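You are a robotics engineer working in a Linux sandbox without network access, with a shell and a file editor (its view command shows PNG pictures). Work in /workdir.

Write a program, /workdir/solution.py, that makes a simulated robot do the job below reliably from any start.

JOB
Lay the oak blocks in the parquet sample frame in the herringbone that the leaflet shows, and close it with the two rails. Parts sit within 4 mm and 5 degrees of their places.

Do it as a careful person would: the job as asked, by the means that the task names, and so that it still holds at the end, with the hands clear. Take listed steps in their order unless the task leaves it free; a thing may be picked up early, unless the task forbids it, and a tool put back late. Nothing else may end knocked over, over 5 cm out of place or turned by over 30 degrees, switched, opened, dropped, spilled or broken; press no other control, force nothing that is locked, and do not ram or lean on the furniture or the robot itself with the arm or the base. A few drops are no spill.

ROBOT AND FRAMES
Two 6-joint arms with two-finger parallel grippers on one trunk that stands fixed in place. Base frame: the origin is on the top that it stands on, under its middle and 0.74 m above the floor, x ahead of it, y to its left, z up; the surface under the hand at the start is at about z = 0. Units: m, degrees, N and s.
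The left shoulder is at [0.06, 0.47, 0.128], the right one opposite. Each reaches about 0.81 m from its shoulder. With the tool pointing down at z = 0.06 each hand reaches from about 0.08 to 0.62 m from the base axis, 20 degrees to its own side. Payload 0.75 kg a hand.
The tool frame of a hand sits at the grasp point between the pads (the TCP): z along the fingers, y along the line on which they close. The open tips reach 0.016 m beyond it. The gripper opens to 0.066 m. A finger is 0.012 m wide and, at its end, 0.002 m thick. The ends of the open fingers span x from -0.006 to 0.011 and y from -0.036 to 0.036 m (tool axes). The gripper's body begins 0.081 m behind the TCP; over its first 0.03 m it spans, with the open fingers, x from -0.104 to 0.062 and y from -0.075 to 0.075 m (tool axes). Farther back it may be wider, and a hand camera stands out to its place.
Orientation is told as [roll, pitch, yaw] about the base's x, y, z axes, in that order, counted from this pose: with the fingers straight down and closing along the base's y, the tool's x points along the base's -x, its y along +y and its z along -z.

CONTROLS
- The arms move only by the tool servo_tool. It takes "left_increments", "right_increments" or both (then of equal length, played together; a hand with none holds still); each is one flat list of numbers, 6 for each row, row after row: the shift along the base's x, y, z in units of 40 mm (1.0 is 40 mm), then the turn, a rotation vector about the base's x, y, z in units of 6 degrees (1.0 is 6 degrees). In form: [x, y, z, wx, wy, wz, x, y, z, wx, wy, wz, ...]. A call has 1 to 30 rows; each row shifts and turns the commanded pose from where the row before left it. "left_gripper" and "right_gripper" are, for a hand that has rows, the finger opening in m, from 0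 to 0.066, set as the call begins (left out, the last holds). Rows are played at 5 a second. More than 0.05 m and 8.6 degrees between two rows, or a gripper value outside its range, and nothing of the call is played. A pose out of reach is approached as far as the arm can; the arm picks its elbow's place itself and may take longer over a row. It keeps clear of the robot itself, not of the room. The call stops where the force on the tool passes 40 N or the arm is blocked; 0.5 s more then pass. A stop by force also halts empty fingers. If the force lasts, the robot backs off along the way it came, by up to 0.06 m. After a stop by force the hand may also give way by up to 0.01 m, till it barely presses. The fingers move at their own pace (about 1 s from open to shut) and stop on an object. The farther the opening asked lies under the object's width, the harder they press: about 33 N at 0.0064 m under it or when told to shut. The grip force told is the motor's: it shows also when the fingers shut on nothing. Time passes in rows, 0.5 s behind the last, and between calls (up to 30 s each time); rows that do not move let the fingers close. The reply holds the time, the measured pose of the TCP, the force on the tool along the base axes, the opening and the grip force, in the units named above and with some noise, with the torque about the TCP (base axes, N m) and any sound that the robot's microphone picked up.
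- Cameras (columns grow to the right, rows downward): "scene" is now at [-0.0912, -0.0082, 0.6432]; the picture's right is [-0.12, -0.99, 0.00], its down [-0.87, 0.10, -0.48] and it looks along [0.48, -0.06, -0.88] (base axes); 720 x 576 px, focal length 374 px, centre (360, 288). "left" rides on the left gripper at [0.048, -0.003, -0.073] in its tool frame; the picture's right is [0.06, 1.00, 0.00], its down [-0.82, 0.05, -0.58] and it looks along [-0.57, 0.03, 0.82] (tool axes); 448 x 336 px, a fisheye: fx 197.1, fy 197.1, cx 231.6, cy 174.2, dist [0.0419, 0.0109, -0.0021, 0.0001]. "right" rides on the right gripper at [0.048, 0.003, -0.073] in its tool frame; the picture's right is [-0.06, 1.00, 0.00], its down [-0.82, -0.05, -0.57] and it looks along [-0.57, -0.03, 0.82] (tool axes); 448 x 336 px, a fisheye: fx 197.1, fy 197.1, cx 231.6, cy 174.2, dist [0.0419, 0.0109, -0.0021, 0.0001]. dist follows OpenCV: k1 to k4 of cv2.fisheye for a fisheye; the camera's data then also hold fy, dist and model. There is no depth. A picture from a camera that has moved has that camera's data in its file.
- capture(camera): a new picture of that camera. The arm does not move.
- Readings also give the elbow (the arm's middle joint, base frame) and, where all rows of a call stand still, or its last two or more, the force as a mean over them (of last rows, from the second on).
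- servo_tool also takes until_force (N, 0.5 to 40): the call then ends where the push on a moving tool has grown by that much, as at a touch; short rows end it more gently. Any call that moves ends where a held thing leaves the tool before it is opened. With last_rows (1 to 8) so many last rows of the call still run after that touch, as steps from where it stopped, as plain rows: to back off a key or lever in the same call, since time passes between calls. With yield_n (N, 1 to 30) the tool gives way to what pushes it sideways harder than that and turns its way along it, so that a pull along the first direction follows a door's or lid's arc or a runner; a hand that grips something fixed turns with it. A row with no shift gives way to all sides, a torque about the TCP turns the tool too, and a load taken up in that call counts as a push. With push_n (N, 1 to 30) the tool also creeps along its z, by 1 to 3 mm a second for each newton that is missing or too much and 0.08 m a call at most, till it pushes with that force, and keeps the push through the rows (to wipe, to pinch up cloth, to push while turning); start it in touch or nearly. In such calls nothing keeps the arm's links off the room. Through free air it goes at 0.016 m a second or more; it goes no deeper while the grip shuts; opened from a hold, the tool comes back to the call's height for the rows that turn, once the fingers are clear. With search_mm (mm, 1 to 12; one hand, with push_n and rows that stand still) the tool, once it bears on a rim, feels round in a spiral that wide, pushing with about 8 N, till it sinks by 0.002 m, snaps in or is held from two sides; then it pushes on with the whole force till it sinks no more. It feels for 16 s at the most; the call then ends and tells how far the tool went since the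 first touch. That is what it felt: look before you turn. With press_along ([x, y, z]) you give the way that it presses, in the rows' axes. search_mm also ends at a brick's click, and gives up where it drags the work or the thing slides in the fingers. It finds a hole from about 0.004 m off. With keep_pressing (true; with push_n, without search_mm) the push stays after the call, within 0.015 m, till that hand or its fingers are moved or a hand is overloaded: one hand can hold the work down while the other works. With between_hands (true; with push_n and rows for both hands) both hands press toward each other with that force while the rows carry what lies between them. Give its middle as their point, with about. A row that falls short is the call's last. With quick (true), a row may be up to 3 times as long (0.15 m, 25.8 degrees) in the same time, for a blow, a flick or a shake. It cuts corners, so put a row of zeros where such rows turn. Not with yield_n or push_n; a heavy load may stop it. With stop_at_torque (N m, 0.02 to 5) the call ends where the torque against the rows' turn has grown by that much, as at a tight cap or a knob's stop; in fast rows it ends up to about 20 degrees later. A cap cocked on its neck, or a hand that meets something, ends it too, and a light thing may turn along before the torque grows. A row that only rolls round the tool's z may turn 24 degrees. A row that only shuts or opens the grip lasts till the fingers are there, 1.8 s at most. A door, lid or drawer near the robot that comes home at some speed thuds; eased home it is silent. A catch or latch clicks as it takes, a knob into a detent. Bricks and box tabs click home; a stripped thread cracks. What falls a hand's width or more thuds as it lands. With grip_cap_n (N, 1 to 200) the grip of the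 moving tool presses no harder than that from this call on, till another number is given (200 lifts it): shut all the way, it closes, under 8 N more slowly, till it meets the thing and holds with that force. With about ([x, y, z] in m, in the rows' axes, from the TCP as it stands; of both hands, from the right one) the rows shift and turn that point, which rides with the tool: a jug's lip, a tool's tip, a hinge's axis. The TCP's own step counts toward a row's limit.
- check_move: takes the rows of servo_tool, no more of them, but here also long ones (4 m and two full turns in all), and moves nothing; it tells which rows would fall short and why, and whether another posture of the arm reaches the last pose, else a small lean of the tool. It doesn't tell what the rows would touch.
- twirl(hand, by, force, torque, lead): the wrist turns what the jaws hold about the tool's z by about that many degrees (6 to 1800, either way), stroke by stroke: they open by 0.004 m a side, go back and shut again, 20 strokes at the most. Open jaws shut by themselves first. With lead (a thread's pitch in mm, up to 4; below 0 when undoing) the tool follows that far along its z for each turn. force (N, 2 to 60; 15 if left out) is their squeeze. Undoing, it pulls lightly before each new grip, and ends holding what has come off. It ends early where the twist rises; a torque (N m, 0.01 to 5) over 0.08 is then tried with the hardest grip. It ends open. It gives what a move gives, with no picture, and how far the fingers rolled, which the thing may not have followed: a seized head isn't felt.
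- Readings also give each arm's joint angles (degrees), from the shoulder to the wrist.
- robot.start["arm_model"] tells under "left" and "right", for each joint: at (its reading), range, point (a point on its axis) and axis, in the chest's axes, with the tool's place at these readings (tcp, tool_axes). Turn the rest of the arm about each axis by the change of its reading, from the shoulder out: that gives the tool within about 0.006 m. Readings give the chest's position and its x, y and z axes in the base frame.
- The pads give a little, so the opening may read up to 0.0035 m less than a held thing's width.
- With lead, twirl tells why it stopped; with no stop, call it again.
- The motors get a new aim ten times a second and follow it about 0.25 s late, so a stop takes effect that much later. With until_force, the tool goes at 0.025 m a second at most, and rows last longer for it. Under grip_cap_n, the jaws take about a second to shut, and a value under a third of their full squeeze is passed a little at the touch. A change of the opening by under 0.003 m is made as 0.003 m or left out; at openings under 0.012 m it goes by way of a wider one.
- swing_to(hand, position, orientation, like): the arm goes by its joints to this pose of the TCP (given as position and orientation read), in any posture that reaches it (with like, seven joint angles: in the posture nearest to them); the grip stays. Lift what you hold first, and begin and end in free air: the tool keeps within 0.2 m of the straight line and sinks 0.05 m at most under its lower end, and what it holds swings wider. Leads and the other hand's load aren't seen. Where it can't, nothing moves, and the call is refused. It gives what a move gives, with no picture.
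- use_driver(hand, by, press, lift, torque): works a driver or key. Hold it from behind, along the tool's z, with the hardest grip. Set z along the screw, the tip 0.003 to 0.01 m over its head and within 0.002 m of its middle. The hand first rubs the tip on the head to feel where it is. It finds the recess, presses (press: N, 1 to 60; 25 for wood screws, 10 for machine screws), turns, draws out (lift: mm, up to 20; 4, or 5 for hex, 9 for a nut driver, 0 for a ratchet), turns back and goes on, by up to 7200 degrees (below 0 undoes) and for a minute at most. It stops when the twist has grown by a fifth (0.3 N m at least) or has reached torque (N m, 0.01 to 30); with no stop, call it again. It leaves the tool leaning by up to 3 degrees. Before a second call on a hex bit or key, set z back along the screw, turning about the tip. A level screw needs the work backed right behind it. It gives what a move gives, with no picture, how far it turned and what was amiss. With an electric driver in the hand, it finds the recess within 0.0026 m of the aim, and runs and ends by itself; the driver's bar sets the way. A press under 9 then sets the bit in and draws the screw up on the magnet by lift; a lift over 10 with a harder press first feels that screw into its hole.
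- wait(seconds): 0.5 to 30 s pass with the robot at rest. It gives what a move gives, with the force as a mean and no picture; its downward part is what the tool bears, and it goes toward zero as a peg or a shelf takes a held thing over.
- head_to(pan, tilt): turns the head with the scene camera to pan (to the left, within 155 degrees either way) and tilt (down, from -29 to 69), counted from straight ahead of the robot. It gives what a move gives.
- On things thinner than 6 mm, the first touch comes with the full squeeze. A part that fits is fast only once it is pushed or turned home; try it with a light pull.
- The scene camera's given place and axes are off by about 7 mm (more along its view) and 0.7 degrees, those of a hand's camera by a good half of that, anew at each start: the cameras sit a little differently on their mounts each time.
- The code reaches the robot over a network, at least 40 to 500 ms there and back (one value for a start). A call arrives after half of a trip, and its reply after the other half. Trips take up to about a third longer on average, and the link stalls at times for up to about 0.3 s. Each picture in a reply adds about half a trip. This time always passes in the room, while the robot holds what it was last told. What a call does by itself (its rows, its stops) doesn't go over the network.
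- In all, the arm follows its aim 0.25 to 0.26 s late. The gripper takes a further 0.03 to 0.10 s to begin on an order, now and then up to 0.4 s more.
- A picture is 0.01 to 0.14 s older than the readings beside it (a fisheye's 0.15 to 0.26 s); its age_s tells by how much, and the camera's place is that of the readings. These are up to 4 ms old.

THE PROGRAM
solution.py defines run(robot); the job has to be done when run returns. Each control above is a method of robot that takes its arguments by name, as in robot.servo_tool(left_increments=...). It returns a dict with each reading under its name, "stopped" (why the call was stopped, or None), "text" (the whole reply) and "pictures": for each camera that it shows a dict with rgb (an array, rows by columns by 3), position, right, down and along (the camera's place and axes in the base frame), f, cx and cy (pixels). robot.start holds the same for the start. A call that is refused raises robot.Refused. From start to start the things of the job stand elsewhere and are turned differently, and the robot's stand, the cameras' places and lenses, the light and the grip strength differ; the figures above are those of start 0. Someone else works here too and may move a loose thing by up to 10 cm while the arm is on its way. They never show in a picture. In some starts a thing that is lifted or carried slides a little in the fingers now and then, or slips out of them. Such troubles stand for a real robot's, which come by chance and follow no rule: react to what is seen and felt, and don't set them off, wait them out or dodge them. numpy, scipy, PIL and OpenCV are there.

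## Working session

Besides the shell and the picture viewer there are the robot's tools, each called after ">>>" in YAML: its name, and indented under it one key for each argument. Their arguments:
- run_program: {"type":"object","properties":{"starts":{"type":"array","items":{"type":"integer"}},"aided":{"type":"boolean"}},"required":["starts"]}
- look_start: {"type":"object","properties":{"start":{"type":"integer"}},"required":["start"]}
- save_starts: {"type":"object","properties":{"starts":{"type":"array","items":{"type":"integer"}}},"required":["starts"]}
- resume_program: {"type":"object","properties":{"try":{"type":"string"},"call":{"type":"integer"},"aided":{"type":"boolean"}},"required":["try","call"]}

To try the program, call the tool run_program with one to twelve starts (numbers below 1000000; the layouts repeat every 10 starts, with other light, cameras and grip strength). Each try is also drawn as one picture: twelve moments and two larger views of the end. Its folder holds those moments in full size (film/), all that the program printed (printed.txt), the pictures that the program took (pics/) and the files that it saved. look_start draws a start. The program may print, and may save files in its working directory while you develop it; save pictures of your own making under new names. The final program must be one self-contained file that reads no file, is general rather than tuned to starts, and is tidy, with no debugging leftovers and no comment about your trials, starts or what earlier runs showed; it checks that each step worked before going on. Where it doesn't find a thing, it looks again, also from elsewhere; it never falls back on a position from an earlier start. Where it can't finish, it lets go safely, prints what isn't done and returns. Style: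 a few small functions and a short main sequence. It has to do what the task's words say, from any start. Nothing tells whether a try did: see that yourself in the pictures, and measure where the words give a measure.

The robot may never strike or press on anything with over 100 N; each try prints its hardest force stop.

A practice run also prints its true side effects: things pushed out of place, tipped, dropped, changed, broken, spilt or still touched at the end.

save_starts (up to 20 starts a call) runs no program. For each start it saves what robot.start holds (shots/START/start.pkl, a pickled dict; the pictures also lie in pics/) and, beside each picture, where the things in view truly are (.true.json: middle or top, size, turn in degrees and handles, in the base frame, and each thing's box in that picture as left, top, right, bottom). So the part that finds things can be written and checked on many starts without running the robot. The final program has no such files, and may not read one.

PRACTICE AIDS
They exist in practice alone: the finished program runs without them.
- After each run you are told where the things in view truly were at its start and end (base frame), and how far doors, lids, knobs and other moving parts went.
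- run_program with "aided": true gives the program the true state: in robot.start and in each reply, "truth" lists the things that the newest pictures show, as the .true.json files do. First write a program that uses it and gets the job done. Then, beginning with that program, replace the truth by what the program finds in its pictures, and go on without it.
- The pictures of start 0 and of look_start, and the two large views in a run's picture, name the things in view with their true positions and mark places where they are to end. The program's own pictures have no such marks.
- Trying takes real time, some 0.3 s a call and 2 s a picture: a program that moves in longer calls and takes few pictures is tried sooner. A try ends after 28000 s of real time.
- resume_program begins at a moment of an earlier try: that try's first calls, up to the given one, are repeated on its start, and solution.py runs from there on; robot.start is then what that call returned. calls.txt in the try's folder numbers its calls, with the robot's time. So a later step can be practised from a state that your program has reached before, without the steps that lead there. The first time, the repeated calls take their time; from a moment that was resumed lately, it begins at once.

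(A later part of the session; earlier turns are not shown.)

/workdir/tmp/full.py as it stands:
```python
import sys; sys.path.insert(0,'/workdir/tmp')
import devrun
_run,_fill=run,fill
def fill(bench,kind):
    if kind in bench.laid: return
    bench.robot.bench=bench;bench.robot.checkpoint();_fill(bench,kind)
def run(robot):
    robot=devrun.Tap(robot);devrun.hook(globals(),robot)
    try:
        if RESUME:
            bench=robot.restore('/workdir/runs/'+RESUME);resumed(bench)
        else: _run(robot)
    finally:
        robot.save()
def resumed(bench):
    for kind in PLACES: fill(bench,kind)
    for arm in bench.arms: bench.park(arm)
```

View /workdir/runs/011_start10/film/11_166s.png

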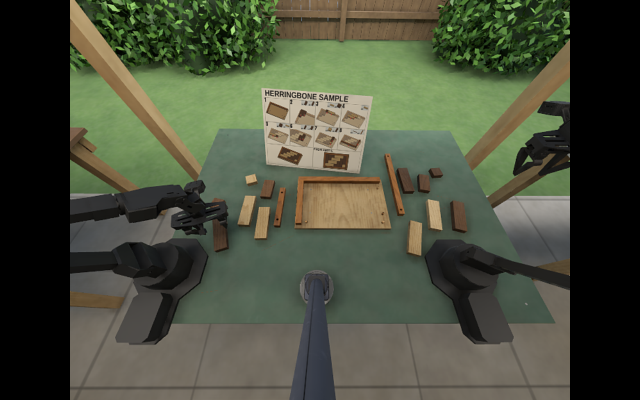

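```bash
cd /workdir && ls && cat build.sh && wc -l src/*.py && ls runs tmp
```

```text
build.sh
pics
runs
shots
solution.py
src
start0
tmp
#!/bin/bash
# build.sh final | dev [RUN/cpN.pkl [extra.py]]
cd /workdir
python - "$@" <<'P'
import sys,glob
s='\n\n'.join(open(f).read() for f in sorted(glob.glob('src/*.py')))
if sys.argv[1]!='final':
    s+='\nRESUME=%r\n'%(sys.argv[2] if len(sys.argv)>2 else None)+open('tmp/full.py').read()
    if len(sys.argv)>3: s+=open(sys.argv[3]).read()
open('solution.py','w').write(s)
P
python -c "import solution" && wc -l solution.py
  104 src/a_geom.py
   52 src/b_plan.py
  243 src/c_vision.py
  104 src/d_survey.py
  239 src/e_arm.py
  149 src/f_bench.py
  276 src/g_work.py
   56 src/h_main.py
 1223 total
runs:
002_start1
003_start1
004_start1
004_start4
005_start1
005_start4
006_start1
007_start1
008_start1
008_start4
009_start1
009_start10
010_start1
011_start10
011_start4

tmp:
004_start1.pkl
004_start1b.pkl
004_start4.pkl
004_start4b.pkl
__pycache__
a.png
an1.py
an10.py
an11.py
an2.py
an3.py
an4.py
an5.py
an6.py
an7.py
an8.py
an9.py
b.png
col.py
dev.py
devrun.py
e2.py
e3.py
e4.py
e5.py
exp_base.py
fing.py
full.py
grid.py
kin.py
leaf.png
m0.png
m4.png
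m8.png
mont.py
t_dbg.py
t_looks.py
t_maps.py
t_survey.py
tips.py
tri.py
```

```bash
cd /workdir && cat src/a_*.py src/b_*.py src/c_*.py
```

```text
"""Lay the herringbone parquet sample: twelve oak blocks in the leaflet's order, then the two rails.

All poses are 4x4 matrices in metres. The head camera finds the parts, the hand cameras measure
them and the hand itself by fitting box models to picture edges, and every part is set down beside
its place and pushed home into the corner that the walls and its neighbours form.
"""
from dataclasses import dataclass

import cv2
import numpy as np
from scipy.spatial.transform import Rotation

MM, DEG = 0.001, np.pi / 180


# ---------------------------------------------------------------- poses and boxes

def pose(xyz=(0, 0, 0), turn=(0, 0, 0)):
    """The pose with this position and rotation vector."""
    T = np.eye(4)
    T[:3, :3], T[:3, 3] = Rotation.from_rotvec(turn).as_matrix(), xyz
    return T


def flat(x=0.0, y=0.0, z=0.0, yaw=0.0):
    return pose((x, y, z), (0, 0, yaw))


def inv(T):
    return np.linalg.inv(T)


def apply(T, points):
    return np.asarray(points) @ T[:3, :3].T + T[:3, 3]


def gap(A, B):
    """Shift and rotation vector, in the base's axes, that lead from pose A to pose B."""
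    return np.r_[B[:3, 3] - A[:3, 3], Rotation.from_matrix(B[:3, :3] @ A[:3, :3].T).as_rotvec()]


def nudge(step, pivot):
    """The motion that shifts by step[:3] and turns by step[3:] about the pivot."""
    return pose(pivot + step[:3], step[3:]) @ pose(-pivot)


def yaw_of(T):
    return np.arctan2(T[1, 0], T[0, 0])


def wrapped(angle):
    return (angle + np.pi) % (2 * np.pi) - np.pi


def norm(v):
    return np.linalg.norm(v, axis=-1)


@dataclass(eq=False)
class Box:
    wood: str
    size: np.ndarray
    T: np.ndarray

    @property
    def centre(self):
        return self.T[:3, 3]

    def at(self, T):
        return Box(self.wood, self.size, T)

    def corners(self):
        return apply(self.T, CUBE * self.size / 2)

    def section(self):
        """Points all over the box's middle layer, closest along the rim, in its own axes."""
        x, y = (np.linspace(-s / 2, s / 2, 2 * int(s / 0.007) + 1) for s in self.size[:2])
        return np.array([(a, b, 0) for i, a in enumerate(x) for j, b in enumerate(y)
                         if i in (0, len(x) - 1) or j in (0, len(y) - 1) or i % 2 == j % 2 == 0])

    def distance(self, points):
        """How far the points lie outside; a peg is round."""
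        p = np.abs(apply(inv(self.T), points))
        if self.wood == "peg":
            p[..., 0], p[..., 1] = norm(p[..., :2]), 0
        out = p - self.size / 2
        return norm(np.maximum(out, 0)) + np.minimum(out.max(-1), 0)


CUBE = np.array([(x, y, z) for x in (-1, 1) for y in (-1, 1) for z in (-1, 1)], float)
CUBE_EDGES = [(a, b) for a in range(8) for b in range(a) if a ^ b in (1, 2, 4)]


def cast(origin, rays, boxes):
    """For each ray: the distance to the first box, and that box's index or -1."""
    depth, index = np.full(len(rays), np.inf), np.full(len(rays), -1)
    for k, box in enumerate(boxes):
        R = box.T[:3, :3]
        o, d = (origin - box.centre) @ R, rays @ R + 1e-12
        middle, reach = -o / d, box.size / 2 / np.abs(d)
        enter, leave = np.maximum.reduce(list((middle - reach).T)), np.minimum.reduce(list((middle + reach).T))
        hit = (enter < leave) & (enter > 0) & (enter < depth)
        depth[hit], index[hit] = enter[hit], k
    return depth, index
# ---------------------------------------------------------------- the sample, in the frame's own axes
# The origin lies on the table under the corner between the two fixed walls; the field is at -x, -y.

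CELL, THICK, FLOOR, RAIL = 42 * MM, 20 * MM, 12 * MM, 22 * MM


def slab(wood, x0, x1, y0, y1, z0, z1):
    """The box between these bounds in mm, with its own x along its longer side."""
    dx, dy, dz = (x1 - x0) * MM, (y1 - y0) * MM, (z1 - z0) * MM
    T = flat((x0 + x1) / 2 * MM, (y0 + y1) / 2 * MM, (z0 + z1) / 2 * MM, np.pi / 2 if dy > dx else 0)
    return Box(wood, np.array([max(dx, dy), min(dx, dy), dz]), T)


def block(wood, row, column, rows, columns):
    """A block over these cells, pushed up to its neighbours; it is a little smaller than the cells."""
    x, y, dx, dy = -41.7 * (row + rows / 2), -41.7 * (column + columns / 2), 21 * rows - 0.2, 21 * columns - 0.2
    return slab(wood, x - dx, x + dx, y - dy, y + dy, 12, 32)


FRAME = [slab("board", -203, 26, -329, 26, 0, 12), slab("rail", 0, 22, -317, 22, 12, 32),
         slab("rail", -191, 0, 0, 22, 12, 32)]
PEGS = [slab("peg", x - 4, x + 4, y - 4, y + 4, 12, 26)
        for x, y in ((-24.5, -306), (-144.5, -306), (-180, -299.5), (-180, -17.5))]
BLOCKS = [block("dark", 0, 0, 3, 1), block("dark", 0, 1, 2, 1),
          block("dark", 0, 2, 1, 1), block("light", 0, 3, 1, 3),
          block("light", 1, 2, 1, 3), block("light", 2, 1, 1, 3),
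          block("light", 3, 0, 1, 3), block("dark", 3, 3, 1, 1),
          block("dark", 2, 4, 2, 1), block("dark", 1, 5, 3, 1),
          block("dark", 0, 6, 3, 1), block("light", 3, 6, 1, 1)]
RAILS = [slab("rail", -168.5, -0.5, -317, -295, 12, 32), slab("rail", -191, -169, -316.5, -0.5, 12, 32)]
PLACES = BLOCKS + RAILS


def alike(a, b):
    return a.wood == b.wood and np.allclose(a.size, b.size)


def name_of(box):
    if box.wood == "rail":
        return "long rail" if box.size[0] > 0.2 else "short rail"
    return f"{('square', 'short', 'long')[round(box.size[0] / CELL) - 1]} {box.wood} block"


def same_poses(box):
    """The poses in which the box fills the same space with the same face up."""
    turns = 4 if np.isclose(box.size[0], box.size[1]) else 2
    return [box.T @ flat(yaw=2 * np.pi * k / turns) for k in range(turns)]


def misfit(part, place):
    """How far the part's worst corner lies from the place's."""
    return norm(part.corners()[:, None] - place.corners()).min(1).max()
# ---------------------------------------------------------------- cameras and edge fitting

COLOUR = {"light": (165, 139, 100), "dark": (86, 65, 49), "rail": (118, 80, 48),
          "board": (152, 128, 91), "table": (74, 90, 76)}
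SHADE = np.array([0.95, 1.03, 1.18])
SKY = np.array([(np.sqrt(u) * np.cos(2.4 * k), np.sqrt(u) * np.sin(2.4 * k), np.sqrt(1 - u))
                for k, u in enumerate(np.linspace(0.03, 0.97, 20))])
CONTRAST = np.array([[1 / 3, 1 / 3, 1 / 3], [2.5, -2.5, 0], [0, 1, -1]], np.float32).T


class View:
    """A picture with its camera's pose T and a mask of the pixels that show the room."""

    def __init__(self, picture):
        self.rgb = picture["rgb"].astype(np.float32)
        self.tone = self.rgb @ CONTRAST
        axes = np.column_stack([picture[k] for k in ("right", "down", "along")])
        self.T = pose(picture["position"], Rotation.from_matrix(axes).as_rotvec())
        self.f = np.array([picture["f"], picture.get("fy", picture["f"])])
        self.c = np.array([picture["cx"], picture["cy"]]) - 0.5
        self.angle = np.linspace(0, 1.5, 1500)
        if "dist" in picture:
            self.radius = self.angle * np.polyval(np.r_[picture["dist"][::-1], 1], self.angle ** 2)
        else:
            self.radius = np.tan(self.angle)
        self.clear = np.zeros(self.rgb.shape[:2], np.uint8)
        self.clear[2:-2, 2:-2] = 1
        if "dist" in picture:
            v, u = np.indices(self.clear.shape)
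            self.clear[np.hypot(u - self.c[0], v - self.c[1]) > 1.12 * self.f[0]] = 0

    @property
    def eye(self):
        return self.T[:3, 3]

    def project(self, points):
        p = (np.asarray(points) - self.eye) @ self.T[:3, :3]
        r = norm(p[..., :2]) + 1e-12
        scale = np.interp(np.arctan2(r, p[..., 2]), self.angle, self.radius) / r
        return p[..., :2] * scale[..., None] * self.f + self.c

    def rays(self, pixels):
        p = (pixels - self.c) / self.f
        r = norm(p) + 1e-12
        angle = np.interp(r, self.radius, self.angle)
        return np.c_[p * (np.sin(angle) / r)[:, None], np.cos(angle)] @ self.T[:3, :3].T

    def shows(self, pixels):
        return sample(self.clear, pixels, cv2.INTER_NEAREST) > 0


def sample(image, pixels, how=cv2.INTER_LINEAR):
    grid = np.asarray(pixels, np.float32)
    if grid.ndim == 2:
        return cv2.remap(image, grid[None], None, how)[0]
    return cv2.remap(image, grid, None, how)


def look_of(view, pixels, boxes):
    """What the model shows at these pixels: the box's index, and its tone in the light that gets there."""
    rays = view.rays(pixels)
    depth, index = cast(view.eye, rays, boxes)
    depth = np.minimum(depth, view.eye[2] / np.maximum(-rays[:, 2], 0.01))
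    spots = view.eye + rays * (depth[:, None] - 0.2 * MM)
    lit = np.ones((len(spots), len(SKY)), bool)
    for box in boxes:
        near = np.flatnonzero((box.distance(spots) < 0.05) & (spots[:, 2] < box.corners()[:, 2].max()))
        hit = cast(spots[near].repeat(len(SKY), 0), np.tile(SKY, (len(near), 1)), [box])[1]
        lit[near] &= hit.reshape(-1, len(SKY)) < 0
    base = np.array([COLOUR[b.wood] for b in boxes] + [COLOUR["table"]])[index]
    light = np.minimum(lit.mean(1), np.interp(depth, (0.085, 0.14), (0.7, 1)))
    return index, (base * light[:, None] ** SHADE) @ CONTRAST


def edge_points(view, group, others, spacing):
    """Visible points on the group's edges, each with its normal in the picture and its step in tone."""
    points, tangents, owner = [], [], []
    for k, box in enumerate(group):
        corners = box.corners()
        for a, b in CUBE_EDGES:
            edge = corners[b] - corners[a]
            n = int(norm(edge) * view.f[0] / norm(view.eye - (corners[a] + edge / 2)) / spacing)
            n = min(max(n, 2), 60)
            points.append(corners[a] + np.outer((np.arange(n) + 0.5) / n, edge))
            tangents += [edge / norm(edge)] * n
            owner += [k] * n
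    points, tangents, owner = np.vstack(points), np.array(tangents), np.array(owner)
    pixels = view.project(points)
    along = view.project(points + 0.1 * MM * tangents) - pixels
    normals = along[:, ::-1] * (1, -1) / (norm(along)[:, None] + 1e-12)
    boxes, distance = list(group) + list(others), norm(points - view.eye)
    seen = cast(view.eye, (points - view.eye) / distance[:, None], boxes)[0] > distance - 0.3 * MM
    keep = seen & view.shows(pixels)
    points, pixels, normals, owner = points[keep], pixels[keep], normals[keep], owner[keep]
    if not len(points):
        return points, normals, np.zeros((0, 3)), owner
    (front, ahead), (back, behind) = (look_of(view, pixels + s * 1.2 * normals, boxes) for s in (1, -1))
    keep = ((front == owner) | (back == owner)) & (norm(ahead - behind) > 22)
    return points[keep], normals[keep], (ahead - behind)[keep], owner[keep]


def edge_evidence(view, pixels, normals, steps, reach):
    """The best few offsets along each normal where the picture has such a step, and how well each matches."""
    offsets = np.arange(-reach - 3, reach + 3.1, 0.5)
    line = pixels[:, None] + offsets[:, None] * normals[:, None]
    side = normals[:, None, ::-1] * (1, -1)
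    profile = sum(sample(view.tone, line + s * side) for s in (-1, 0, 1)) / 3
    t = np.arange(-5, 6)
    kernel = t * np.exp(-t ** 2 / 6)
    change = cv2.filter2D(profile, -1, (kernel / kernel[6:].sum() * 1.3)[None])
    size = norm(steps)[:, None]
    rise = np.einsum("nsc,nc->ns", change, steps) / size
    match = np.clip(rise / np.minimum(size, 70) * 1.5, 0, 1) ** 2 * (rise / (norm(change) + 3)) ** 2
    blocked = cv2.dilate(np.uint8(~view.shows(line)), np.ones((1, 7), np.uint8)) > 0
    before, after = np.roll(rise, 1, 1), np.roll(rise, -1, 1)
    match[(rise <= before) | (rise < after) | blocked | (np.abs(offsets) > reach)] = 0
    exact = offsets + 0.25 * (after - before) / np.maximum(2 * rise - before - after, 1e-6)
    best = np.argsort(-match, 1)[:, :4]
    return np.take_along_axis(exact, best, 1), np.take_along_axis(match, best, 1)


def pixel_rates(view, points, normals, pivot):
    """How far each point moves along its normal, in pixels, for a shift or a turn about the pivot."""
    here = view.project(points)
    g = np.stack([((view.project(points + 1e-5 * e) - here) * normals).sum(1) / 1e-5 for e in np.eye(3)], 1)
    return np.c_[g, np.cross(points - pivot, g)]


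def search(rates, offsets, match, rng):
    """Coarse random search, in units of the prior's spread, for the motion that lays most points on edges."""
    mean, spread = np.zeros(rates.shape[1]), np.eye(rates.shape[1])
    pick = rng.permutation(len(rates))[:250]
    rates, offsets, match = rates[pick], offsets[pick], match[pick]
    span = int(np.abs(offsets[match > 0]).max(initial=0)) + 12
    miss = np.arange(-span, span + 1)[None, :, None] - offsets[:, None]
    for width in (3.0, 2.5, 2.0, 1.5, 1.2):
        table = (match[:, None] * np.exp(-(miss / width) ** 2 / 2)).max(2)
        tries = mean + rng.standard_normal((2000, len(mean))) @ spread.T
        cells = np.clip(np.rint(tries @ rates.T).astype(int) + span, 0, 2 * span)
        score = table[np.arange(len(rates)), cells].mean(1) - 0.002 * (tries ** 2).sum(1)
        elite = tries[np.argsort(-score)[:30]]
        mean = elite[:8].mean(0)
        spread = np.linalg.cholesky((elite - mean).T @ (elite - mean) / 30 + 1e-5 * np.eye(len(mean)))
    return mean


def spread_of(shift, turn, axes=np.eye(4)):
    """Columns for the likely shifts along and turns about a pose's axes; those that are zero are left out."""
    sizes = np.r_[np.broadcast_to(shift, 3), np.broadcast_to(turn, 3)]
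    return np.kron(np.eye(2), axes[:3, :3]) @ np.diag(sizes)[:, sizes > 0]


def sliding(shift, turn):
    return spread_of((shift, shift, 0), (0, 0, turn))


class Freedom:
    """A way in which some boxes, or a view, may be off: the spread's columns are shifts and turns about the first."""

    def __init__(self, things, spread):
        self.things, self.spread, self.homes = things, spread, [thing.T for thing in things]
        self.pivot, self.covariance = things[0].T[:3, 3], spread @ spread.T
        self.set(np.zeros(spread.shape[1]))

    def set(self, z):
        self.z, self.step = z, self.spread @ z
        for thing, home in zip(self.things, self.homes):
            thing.T = nudge(self.step, self.pivot) @ home

    def rates(self, view, points, normals, owners):
        moved = np.array([owner in self.things for owner in owners]) * 1.0 - (view in self.things)
        return moved[:, None] * pixel_rates(view, points, normals, self.pivot + self.step[:3]) @ self.spread


def fit_edges(view, boxes, others, freedoms, reach=0):
    """Use the freedoms to lay the boxes' edges on the picture's; the others only hide things.

    With a reach (pixels), the first freedom is searched that widely first. Gives for each box how many of
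    its visible edge points were found, and how many there are.
    """
    rng, tally = np.random.default_rng(0), {box: (0, 0) for box in boxes}
    ends = np.cumsum([0] + [len(f.z) for f in freedoms])
    z = np.concatenate([f.z for f in freedoms])
    for width in [reach] * (2 if reach > 20 else 1 if reach > 6 else 0) + [6, 4]:
        points, normals, steps, index = edge_points(view, boxes, others, 8 if width > 6 else 4)
        if len(points) < 6:
            break
        offsets, match = edge_evidence(view, view.project(points), normals, steps, width)
        rates = np.hstack([f.rates(view, points, normals, [boxes[k] for k in index]) for f in freedoms])
        offsets = offsets + (rates @ z)[:, None]
        if width > 6:
            z[:ends[1]] = search(rates[:, :ends[1]], offsets - (rates[:, ends[1]:] @ z[ends[1]:])[:, None], match, rng)
        for sigma in (2.5, 2.0, 1.5, 1.0, 0.7, 0.7) if width > 4 else (1.0, 0.7, 0.6, 0.6, 0.6):
            near = match * np.exp(-((offsets - (rates @ z)[:, None]) / sigma) ** 2 / 2)
            total = near.sum(1) + 1e-9
            weighted = rates.T * total / (total + 0.15) / (2 * sigma ** 2)
            covariance = np.linalg.inv(weighted @ rates + np.eye(len(z)))
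            z = covariance @ weighted @ ((near * offsets).sum(1) / total)
        for f, a, b in zip(freedoms, ends, ends[1:]):
            f.set(z[a:b].copy())
            f.covariance = f.spread @ covariance[a:b, a:b] @ f.spread.T
        found = ((match > 0.12) & (np.abs(offsets - (rates @ z)[:, None]) < 1.2)).any(1)
        tally = {box: (found[index == k].sum(), (index == k).sum()) for k, box in enumerate(boxes)}
    return tally


def support(tally, *boxes):
    """The share of these boxes' edge points, or of all, that lie on an edge of the picture."""
    found, total = np.sum([tally[box] for box in boxes or tally], 0)
    return found / max(total, 12)


TIP = MM * np.array([8.5, 0.5, 16])
FINGER = MM * np.array([(9.5, -0.5, 16.5), (-2, -0.5, 16.5), (9.5, 1.5, 16.5), (-2, 1.5, 16.5), (16, 10.5, -12),
                        (23, 20, -39), (-14, 0, -22), (-26, 5, -57)])
KNUCKLE = MM * np.array([(18, 5, -36), (24, 20, -39), (29.5, 23, -47), (29.5, 27, -55), (27, 31, -65),
                         (13, 31, -72), (-26, 6, -57), (-28, 31, -72), (0, 5, -72)])


def mask_fingers(view, tool, opening):
    """Take the two fingers out of the view's clear area."""
    for side in (1, -1):
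        for piece in (FINGER, KNUCKLE):
            points = (piece + (0, opening / 2, 0)) * (1, side, 1)
            points = ((points[:, None] + points) / 2).reshape(-1, 3)
            hull = cv2.convexHull(np.int32(np.rint(view.project(apply(tool, points)))))
            cv2.fillConvexPoly(view.clear, hull, 0)
            cv2.polylines(view.clear, [hull], True, 0, 2)


def find_fingertip(view, guess, side):
    """The pixel of a dark fingertip's corner against the light board, or None."""
    x, y = np.meshgrid(np.arange(-26, 26, 0.25), np.arange(-26, 26, 0.25))
    pixels = np.stack([x, y], -1) + guess
    patch = cv2.GaussianBlur(sample(view.rgb, pixels).mean(2), (0, 0), 1.5)
    dark, light = np.percentile(patch, [1, 75])
    count, labels, stats, _ = cv2.connectedComponentsWithStats(np.uint8(patch < (dark + light) / 2))
    if count < 2 or light < 1.8 * dark:
        return None
    finger = labels == 1 + stats[1:, cv2.CC_STAT_AREA].argmax()
    outward = -side * 0.6 * x[finger] - 0.8 * y[finger]
    corner = pixels[finger][outward > outward.max() - 0.3].mean(0)
    return corner if np.abs(corner - guess).max() < 24 else None
```

```bash
cd /workdir && cat src/d_*.py src/e_*.py
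```

```text
# ---------------------------------------------------------------- finding things in a picture

GRID = 2 * MM
GRID_X, GRID_Y = np.arange(0.0, 0.72, GRID), np.arange(-0.72, 0.72, GRID)


def ramp(value, low, high):
    return np.clip((value - low) / (high - low), 0, 1)


def from_above(view, height):
    """The pixel that shows each cell of the grid at this height."""
    x, y = np.meshgrid(GRID_X, GRID_Y, indexing="ij")
    return view.project(np.stack([x, y, np.full_like(x, height)], -1))


def colour_maps(view):
    """For each wood, and for the table, how much each pixel looks like it."""
    rgb = cv2.GaussianBlur(view.rgb, (0, 0), 0.6) + 2
    pixels = from_above(view, 0)[40:260, 110:-110].reshape(-1, 2)[::7]
    seen = sample(rgb, pixels)[view.shows(pixels)]
    green = seen[seen[:, 1] > 1.05 * seen[:, 0]]
    if len(green) > 100:
        rgb = rgb * np.float32(COLOUR["table"] / np.median(green, 0))
    level, red, warm = rgb.mean(2), np.log(rgb[..., 0] / rgb[..., 1]), np.log(rgb[..., 0] / rgb[..., 2])
    wood = ramp(red, -0.02, 0.06) * ramp(level, 28, 42)
    orange = ramp(warm, 0.66, 0.8)
    maps = {"light": wood * (1 - orange) * ramp(level, 84, 104), "dark": wood * (1 - orange) * ramp(level, 116, 94),
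            "rail": wood * orange, "table": ramp(red, -0.02, -0.1) * ramp(level, 15, 35)}
    return {name: np.float32(value * view.clear) for name, value in maps.items()}


def best_rectangles(inside, outside, size, count):
    """The likeliest x, y, yaw of a rectangle that is full of the first map and rimmed by the second."""
    half = size[:2] / GRID / 2
    core = cv2.blur(inside, (int(half[1] * 1.4),) * 2) > 0.6
    seeds = np.argwhere(core[::2, ::2]) * 2.0
    if not len(seeds):
        return []
    seeds = seeds[::len(seeds) // 6000 + 1]
    long, across = np.linspace(-1, 1, 9), np.linspace(-1, 1, 4)
    body = np.array([(a, b) for a in long for b in across]) * (half - 1.5)
    rim = np.array([(a, b) for a in long * 0.9 for b in (-1, 1)] + [(a, b) for a in (-1, 1) for b in long * 0.6])
    rim = rim * half + np.trunc(rim) * 3
    yaws, scores = np.arange(0, np.pi, min(0.17, 2.5 / half[0])), []
    for yaw in yaws:
        turn = flat(yaw=yaw)[:2, :2].T
        filled, rimmed = (sample(layer, (seeds[:, None] + points @ turn)[..., ::-1]).mean(1)
                          for layer, points in ((inside, body), (outside, rim)))
        scores.append(filled * (0.3 + rimmed))
    score, yaw, kept = np.max(scores, 0), yaws[np.argmax(scores, 0)], []
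    while len(kept) < count and score.max() > 0.25:
        k = score.argmax()
        kept.append((*(seeds[k] * GRID + (GRID_X[0], GRID_Y[0])), yaw[k]))
        score[norm(seeds - seeds[k]) < 12] = 0
    return kept


def outline(view, boxes, grow):
    """A mask of the pixels that the boxes cover."""
    mask = np.zeros(view.clear.shape, np.uint8)
    for box in boxes:
        corners = box.corners()
        points = view.project(((corners[:, None] + corners) / 2).reshape(-1, 3))
        cv2.fillConvexPoly(mask, cv2.convexHull(np.int32(np.rint(points))), 1)
    return cv2.dilate(mask, np.ones((2 * grow + 1,) * 2, np.uint8)) > 0


def find_frame(view, maps):
    """The frame's pose, found by its long wall, or None."""
    wall, best = FRAME[1], (0.6, None)
    orange = sample(maps["rail"], from_above(view, FLOOR + THICK))
    for x, y, yaw in best_rectangles(orange, 1 - orange, wall.size, 6):
        for T in same_poses(wall.at(flat(x, y, wall.centre[2], yaw))):
            boxes = [box.at(T @ inv(wall.T) @ box.T) for box in FRAME]
            score = support(fit_edges(view, boxes, [], [Freedom(boxes, sliding(12 * MM, 2 * DEG))], 16))
            if score > best[0]:
                best = (score, boxes[1].T @ inv(wall.T))
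        if best[0] > 0.85:
            break
    return best[1]


def find_on_table(view, maps, kinds, known):
    """Parts of these kinds that lie flat on the table, apart from the known boxes."""
    above, found = from_above(view, THICK), []
    bulky = cv2.morphologyEx(np.uint8(sample(maps["table"], above) < 0.5), cv2.MORPH_OPEN,
                             cv2.getStructuringElement(cv2.MORPH_ELLIPSE, (61, 61)))
    kinds = sorted(kinds, key=lambda box: (("light", "rail", "dark").index(box.wood), -box.size[0]))
    while kinds:
        kind, wanted = kinds[0], sum(alike(kinds[0], other) for other in kinds)
        kinds = kinds[wanted:]
        own = sample(maps[kind.wood] * ~outline(view, known + found, 1), above) * (1 - bulky)
        rim = (1 - sample(maps[kind.wood], above) + sample(maps["table"], above)) / 2
        tried = []
        for x, y, yaw in best_rectangles(np.float32(own), rim, kind.size, wanted + 1):
            box = kind.at(flat(x, y, THICK / 2, yaw))
            tally = fit_edges(view, [box], known + found, [Freedom([box], sliding(4 * MM, 5 * DEG))], 7)
            tried.append((support(tally), box))
        for score, box in sorted(tried, key=lambda t: -t[0]):
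            if wanted and score > 0.7 and all(norm(box.centre - b.centre) > 0.02 for b in found):
                found.append(box)
                wanted -= 1
    return found
# ---------------------------------------------------------------- the arms

DOWN = pose(turn=(0, np.pi, 0))
GRIP = DOWN @ pose((-3 * MM, 0, -16 * MM))
JOINTS = [0, 1, 3, 4, 5, 6]
PLAY = DEG * np.array([0.14, 0.62, 0.28, 0.2, 0.13, 0.1])
DROOP = 0.028
OPEN = 66 * MM


def upright(x, y, z, yaw=0.0):
    """The tool's pose with the fingers straight down and the middle of their tips at this point."""
    return flat(x, y, z, yaw) @ GRIP


def tips_of(tool):
    return (tool @ inv(GRIP))[:3, 3]


def raised(T, height):
    return flat(z=height) @ T


def drawn_back(tool, distance):
    return tool @ flat(z=-distance)


class Chain:
    """An arm's kinematics, from the model that the robot gives."""

    def __init__(self, start, name):
        model = start["arm_model"][name]
        chest = pose(start["chest position"], Rotation.from_matrix(np.transpose(start["chest axes"])).as_rotvec())
        self.zero = DEG * np.array(model["at"])[JOINTS]
        self.limits = DEG * np.array(model["range"])[JOINTS].T + DEG * np.array([[4], [-4]])
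        self.points = apply(chest, model["point"])[JOINTS]
        self.axes = np.array(model["axis"])[JOINTS] @ chest[:3, :3].T
        self.axes /= norm(self.axes)[:, None]
        self.tool = chest @ pose(model["tcp"], Rotation.from_matrix(np.transpose(model["tool_axes"])).as_rotvec())

    def forward(self, q):
        """The tool's pose at these joint angles, and its shift and turn for each joint."""
        turns = Rotation.from_rotvec(self.axes * (q - self.zero)[:, None]).as_matrix()
        R, t, axes, points = np.eye(3), np.zeros(3), [], []
        for axis, point, turn in zip(self.axes, self.points, turns):
            axes.append(R @ axis)
            points.append(R @ point + t)
            R, t = R @ turn, t + R @ (point - turn @ point)
        T = np.eye(4)
        T[:3, :3], T[:3, 3] = R @ self.tool[:3, :3], R @ self.tool[:3, 3] + t
        return T, np.vstack([np.cross(axes, T[:3, 3] - np.array(points)).T, np.transpose(axes)])

    def solve(self, goal, q):
        """The joint angles near q that reach the goal, or None."""
        for _ in range(30):
            T, J = self.forward(q)
            error = gap(T, goal)
            if np.abs(error).max() < 2e-5:
                return q if np.all((self.limits[0] < q) & (q < self.limits[1])) else None
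            step = np.linalg.solve(J.T @ J + 1e-6 * np.eye(6), J.T @ error)
            q = q + step / max(1, np.abs(step).max() / 0.4)
        return None


class Trouble(Exception):
    """A step did not work out."""


class Arm:
    """One arm. It learns how far its readings and its camera are off, and makes up for its joints' friction.

    The unknowns in self.errors are the camera's mount (6), the shoulder's place (6) and three terms for each joint.
    """

    def __init__(self, robot, name):
        self.robot, self.name, self.side = robot, name, 1 if name == "left" else -1
        self.chain = Chain(robot.start, name)
        self.shoulder, self.park = self.chain.points[1], upright(0.25, 0.55 * self.side, 0.26)
        self.errors = np.zeros(30)
        self.doubt = np.diag(np.r_[[3 * MM] * 3, [0.4 * DEG] * 3, 8 * MM, 8 * MM, 4 * MM, 0.5 * DEG, 0.5 * DEG, DEG,
                                   [2 * DEG] * 6, [0.5 * DEG] * 12] ** 2)
        self.take(robot.start)
        self.command, self.sag = self.reading, np.r_[0, 0, DROOP * norm(self.reading[:2, 3] - self.shoulder[:2]), 0, 0, 0]
        self.load, self.in_hand = None, None

    def take(self, reply):
        """Keep a reply's readings."""
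        turn = Rotation.from_euler("xyz", reply[f"{self.name}_orientation"], degrees=True).as_rotvec()
        self.reading = pose(reply[f"{self.name}_position"], turn) @ DOWN
        self.opening = reply[f"{self.name}_grip_width"]
        q = DEG * np.array(reply[f"{self.name}_joint angles"])[JOINTS]
        T, J = self.chain.forward(q)
        self.q = q + np.linalg.solve(J.T @ J + 1e-6 * np.eye(6), J.T @ gap(T, self.reading))

    def error_rates(self, q):
        """The pose read at q, and how each unknown shifts and turns the true tool away from it."""
        T, J = self.chain.forward(q)
        shoulder = np.eye(6)
        shoulder[:3, 3:] = np.cross(np.eye(3), T[:3, 3] - self.shoulder).T
        return T, np.hstack([np.zeros((6, 6)), shoulder, J, J * np.sin(q), J * np.cos(q)])

    @property
    def tool(self):
        """Where the tool truly is."""
        T, rates = self.error_rates(self.q)
        return nudge(rates @ self.errors, T[:3, 3]) @ T

    def swing(self, goal):
        return np.arctan2(*(goal[:3, 3] - self.shoulder)[1::-1])

    def roll(self, goal):
        """How far the wrist is turned at this pose, seen from above."""
        return wrapped(yaw_of(goal @ DOWN) - self.swing(goal))

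    def joints_for(self, goal, q=None):
        """The joint readings at which the tool is truly at the goal, or None."""
        if q is None:
            q = np.r_[-self.side * self.swing(goal), 0.2, 1.6, 0, 1.3, self.side * self.roll(goal)]
        for _ in range(2):
            T, rates = self.error_rates(q)
            q = self.chain.solve(nudge(-rates @ self.errors, goal[:3, 3]) @ goal, q)
            if q is None:
                return None
        return q

    def reaches(self, *goals):
        """Whether the tool gets to these poses with something to spare."""
        return all(norm(goal[:2, 3] - self.shoulder[:2]) < 0.575 and abs(self.roll(goal)) < 162 * DEG
                   and self.joints_for(goal) is not None for goal in goals)

    def path(self, goals, speed):
        """Joint angles, row by row, along straight lines through the goals, easing in and out."""
        poses = [self.tool] + list(goals)
        legs = [gap(a, b) for a, b in zip(poses, poses[1:])]
        ends = np.cumsum([0] + [max(norm(leg[:3]), 0.25 * norm(leg[3:]), 1e-6) for leg in legs])
        q, done, stride, rows = self.q, 0.0, 4 * MM, []
        while done < ends[-1]:
            k = np.searchsorted(ends, done + 1e-9) - 1
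            stride = min(speed / 5, 2 * stride, max(0.55 * (ends[-1] - done), 2 * MM))
            done = min(done + stride, ends[k + 1])
            share = (done - ends[k]) / (ends[k + 1] - ends[k])
            q = self.joints_for(nudge(legs[k] * share, poses[k][:3, 3]) @ poses[k], q)
            if q is None:
                raise Trouble(f"the {self.name} arm does not reach far enough")
            rows.append(q)
        return rows

    def send(self, commands, opening=None):
        """Play these commanded poses; tells whether they were played to the end."""
        options = {} if opening is None else {f"{self.name}_gripper": float(np.clip(opening, 0, OPEN))}
        rows = []
        for command in commands:
            step = gap(self.command, command) / np.repeat([40 * MM, 6 * DEG], 3)
            parts = int(max(norm(step[:3]), norm(step[3:])) / 1.2) + 1
            rows += [step / parts] * parts
            self.command = command
        for k in range(0, len(rows), 30):
            reply = self.robot.servo_tool(**{f"{self.name}_increments": np.ravel(rows[k:k + 30]).tolist()}, **options)
            self.take(reply)
            if reply["stopped"] or "out of reach" in reply["text"]:
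                self.command = self.reading
                if self.load and not self.holds():
                    raise Trouble(f"the {name_of(self.load)} slipped out of the {self.name} hand")
                return False
        return True

    def holds(self):
        return self.load is not None and abs(self.opening + 1.5 * MM - self.load.size[1]) < 4 * MM

    def depth(self):
        """How far under the held part's top the fingertips are."""
        return THICK / 2 - tips_of(inv(self.in_hand))[2]

    def sagged(self, T, sign):
        """Where a commanded pose comes to rest but for friction (sign 1), or the other way round (sign -1)."""
        droop = DROOP * norm(T[:2, 3] - self.shoulder[:2])
        return nudge(sign * (self.sag - (0, 0, droop, 0, 0, 0)), T[:3, 3]) @ T

    def move(self, *goals, speed=0.15, opening=None, touching=False):
        """Move the tool through the goals, leading each joint by the lag that its friction causes."""
        at, way, commands, far = self.q, np.zeros(6), [], self.miss(goals[-1])
        slack = np.linalg.lstsq(self.chain.forward(at)[1], gap(self.reading, self.sagged(self.command, 1)), 0.003)[0]
        order = at + np.clip(slack, -2 * PLAY, 2 * PLAY)
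        for q in self.path(goals, speed):
            moving = np.abs(q - at) > 0.04 * DEG
            way, at = np.where(moving, np.sign(q - at), way), np.where(moving, q, at)
            order = np.where(moving, q + way * PLAY, order)
            commands.append(self.sagged(self.chain.forward(order)[0], -1))
        if not self.send(commands, opening) and not touching:
            raise Trouble(f"the {self.name} arm was stopped on its way")
        if not touching:
            lag = self.q - order
            lag += np.where(way != 0, way * PLAY, -np.clip(lag, -PLAY, PLAY))
            self.sag = self.sag + self.chain.forward(self.q)[1] @ lag * min(0.55 + far / 0.1, 1)

    def miss(self, goal, lever=0.06):
        error = gap(self.tool, goal)
        return norm(error[:3]) + lever * norm(error[3:])

    def settle(self, goal, within=2 * MM, lever=0.06, tries=5, opening=None):
        """Move to the goal and correct the tool's pose till it is there; tells whether it is."""
        for _ in range(tries):
            self.move(goal, speed=0.06, opening=opening)
            if self.miss(goal, lever) < within:
                return True
        return False

    def grip(self, opening):
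        self.send([self.command] * 3, opening)

    def picture(self):
        """A new view of the hand's camera, placed as well as is known, and the rates of its pose's unknowns."""
        self.send([self.command])
        view = View(self.robot.capture(camera=self.name)["pictures"][self.name])
        rates, tool = self.error_rates(self.q)[1], self.tool
        mount = inv(self.reading) @ view.T
        view.T = tool @ nudge(self.errors[:6], mount[:3, 3]) @ mount
        rates[:3] += np.cross(rates[3:].T, view.eye - tool[:3, 3]).T
        rates[:3, :3] = rates[3:, 3:6] = tool[:3, :3]
        return view, rates

    def learn(self, rates, prior, step, left):
        """Kalman update of the unknowns, from the step that a quantity took and the doubt about it before and after."""
        gain = self.doubt @ rates.T @ np.linalg.inv(prior)
        self.errors = self.errors + gain @ step
        self.doubt = self.doubt - gain @ (prior - left) @ gain.T

    def measure_mount(self):
        """Learn where the camera sits from where the open fingertips show; tells whether both were found."""
        view, rates = self.picture()
        rates[:, 6:] = 0
        tips = apply(self.tool, (TIP + (0, self.opening / 2, 0)) * [(1, 1, 1), (1, -1, 1)])
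        corners = [find_fingertip(view, pixel, side) for pixel, side in zip(view.project(tips), (1, -1))]
        if any(corner is None for corner in corners):
            return False
        rates = -pixel_rates(view, tips.repeat(2, 0), np.tile(np.eye(2), (2, 1)), view.eye) @ rates
        prior = rates @ self.doubt @ rates.T + 0.7 ** 2 * np.eye(4)
        self.learn(rates, prior, np.ravel(corners - view.project(tips)), 0)
        return True
```

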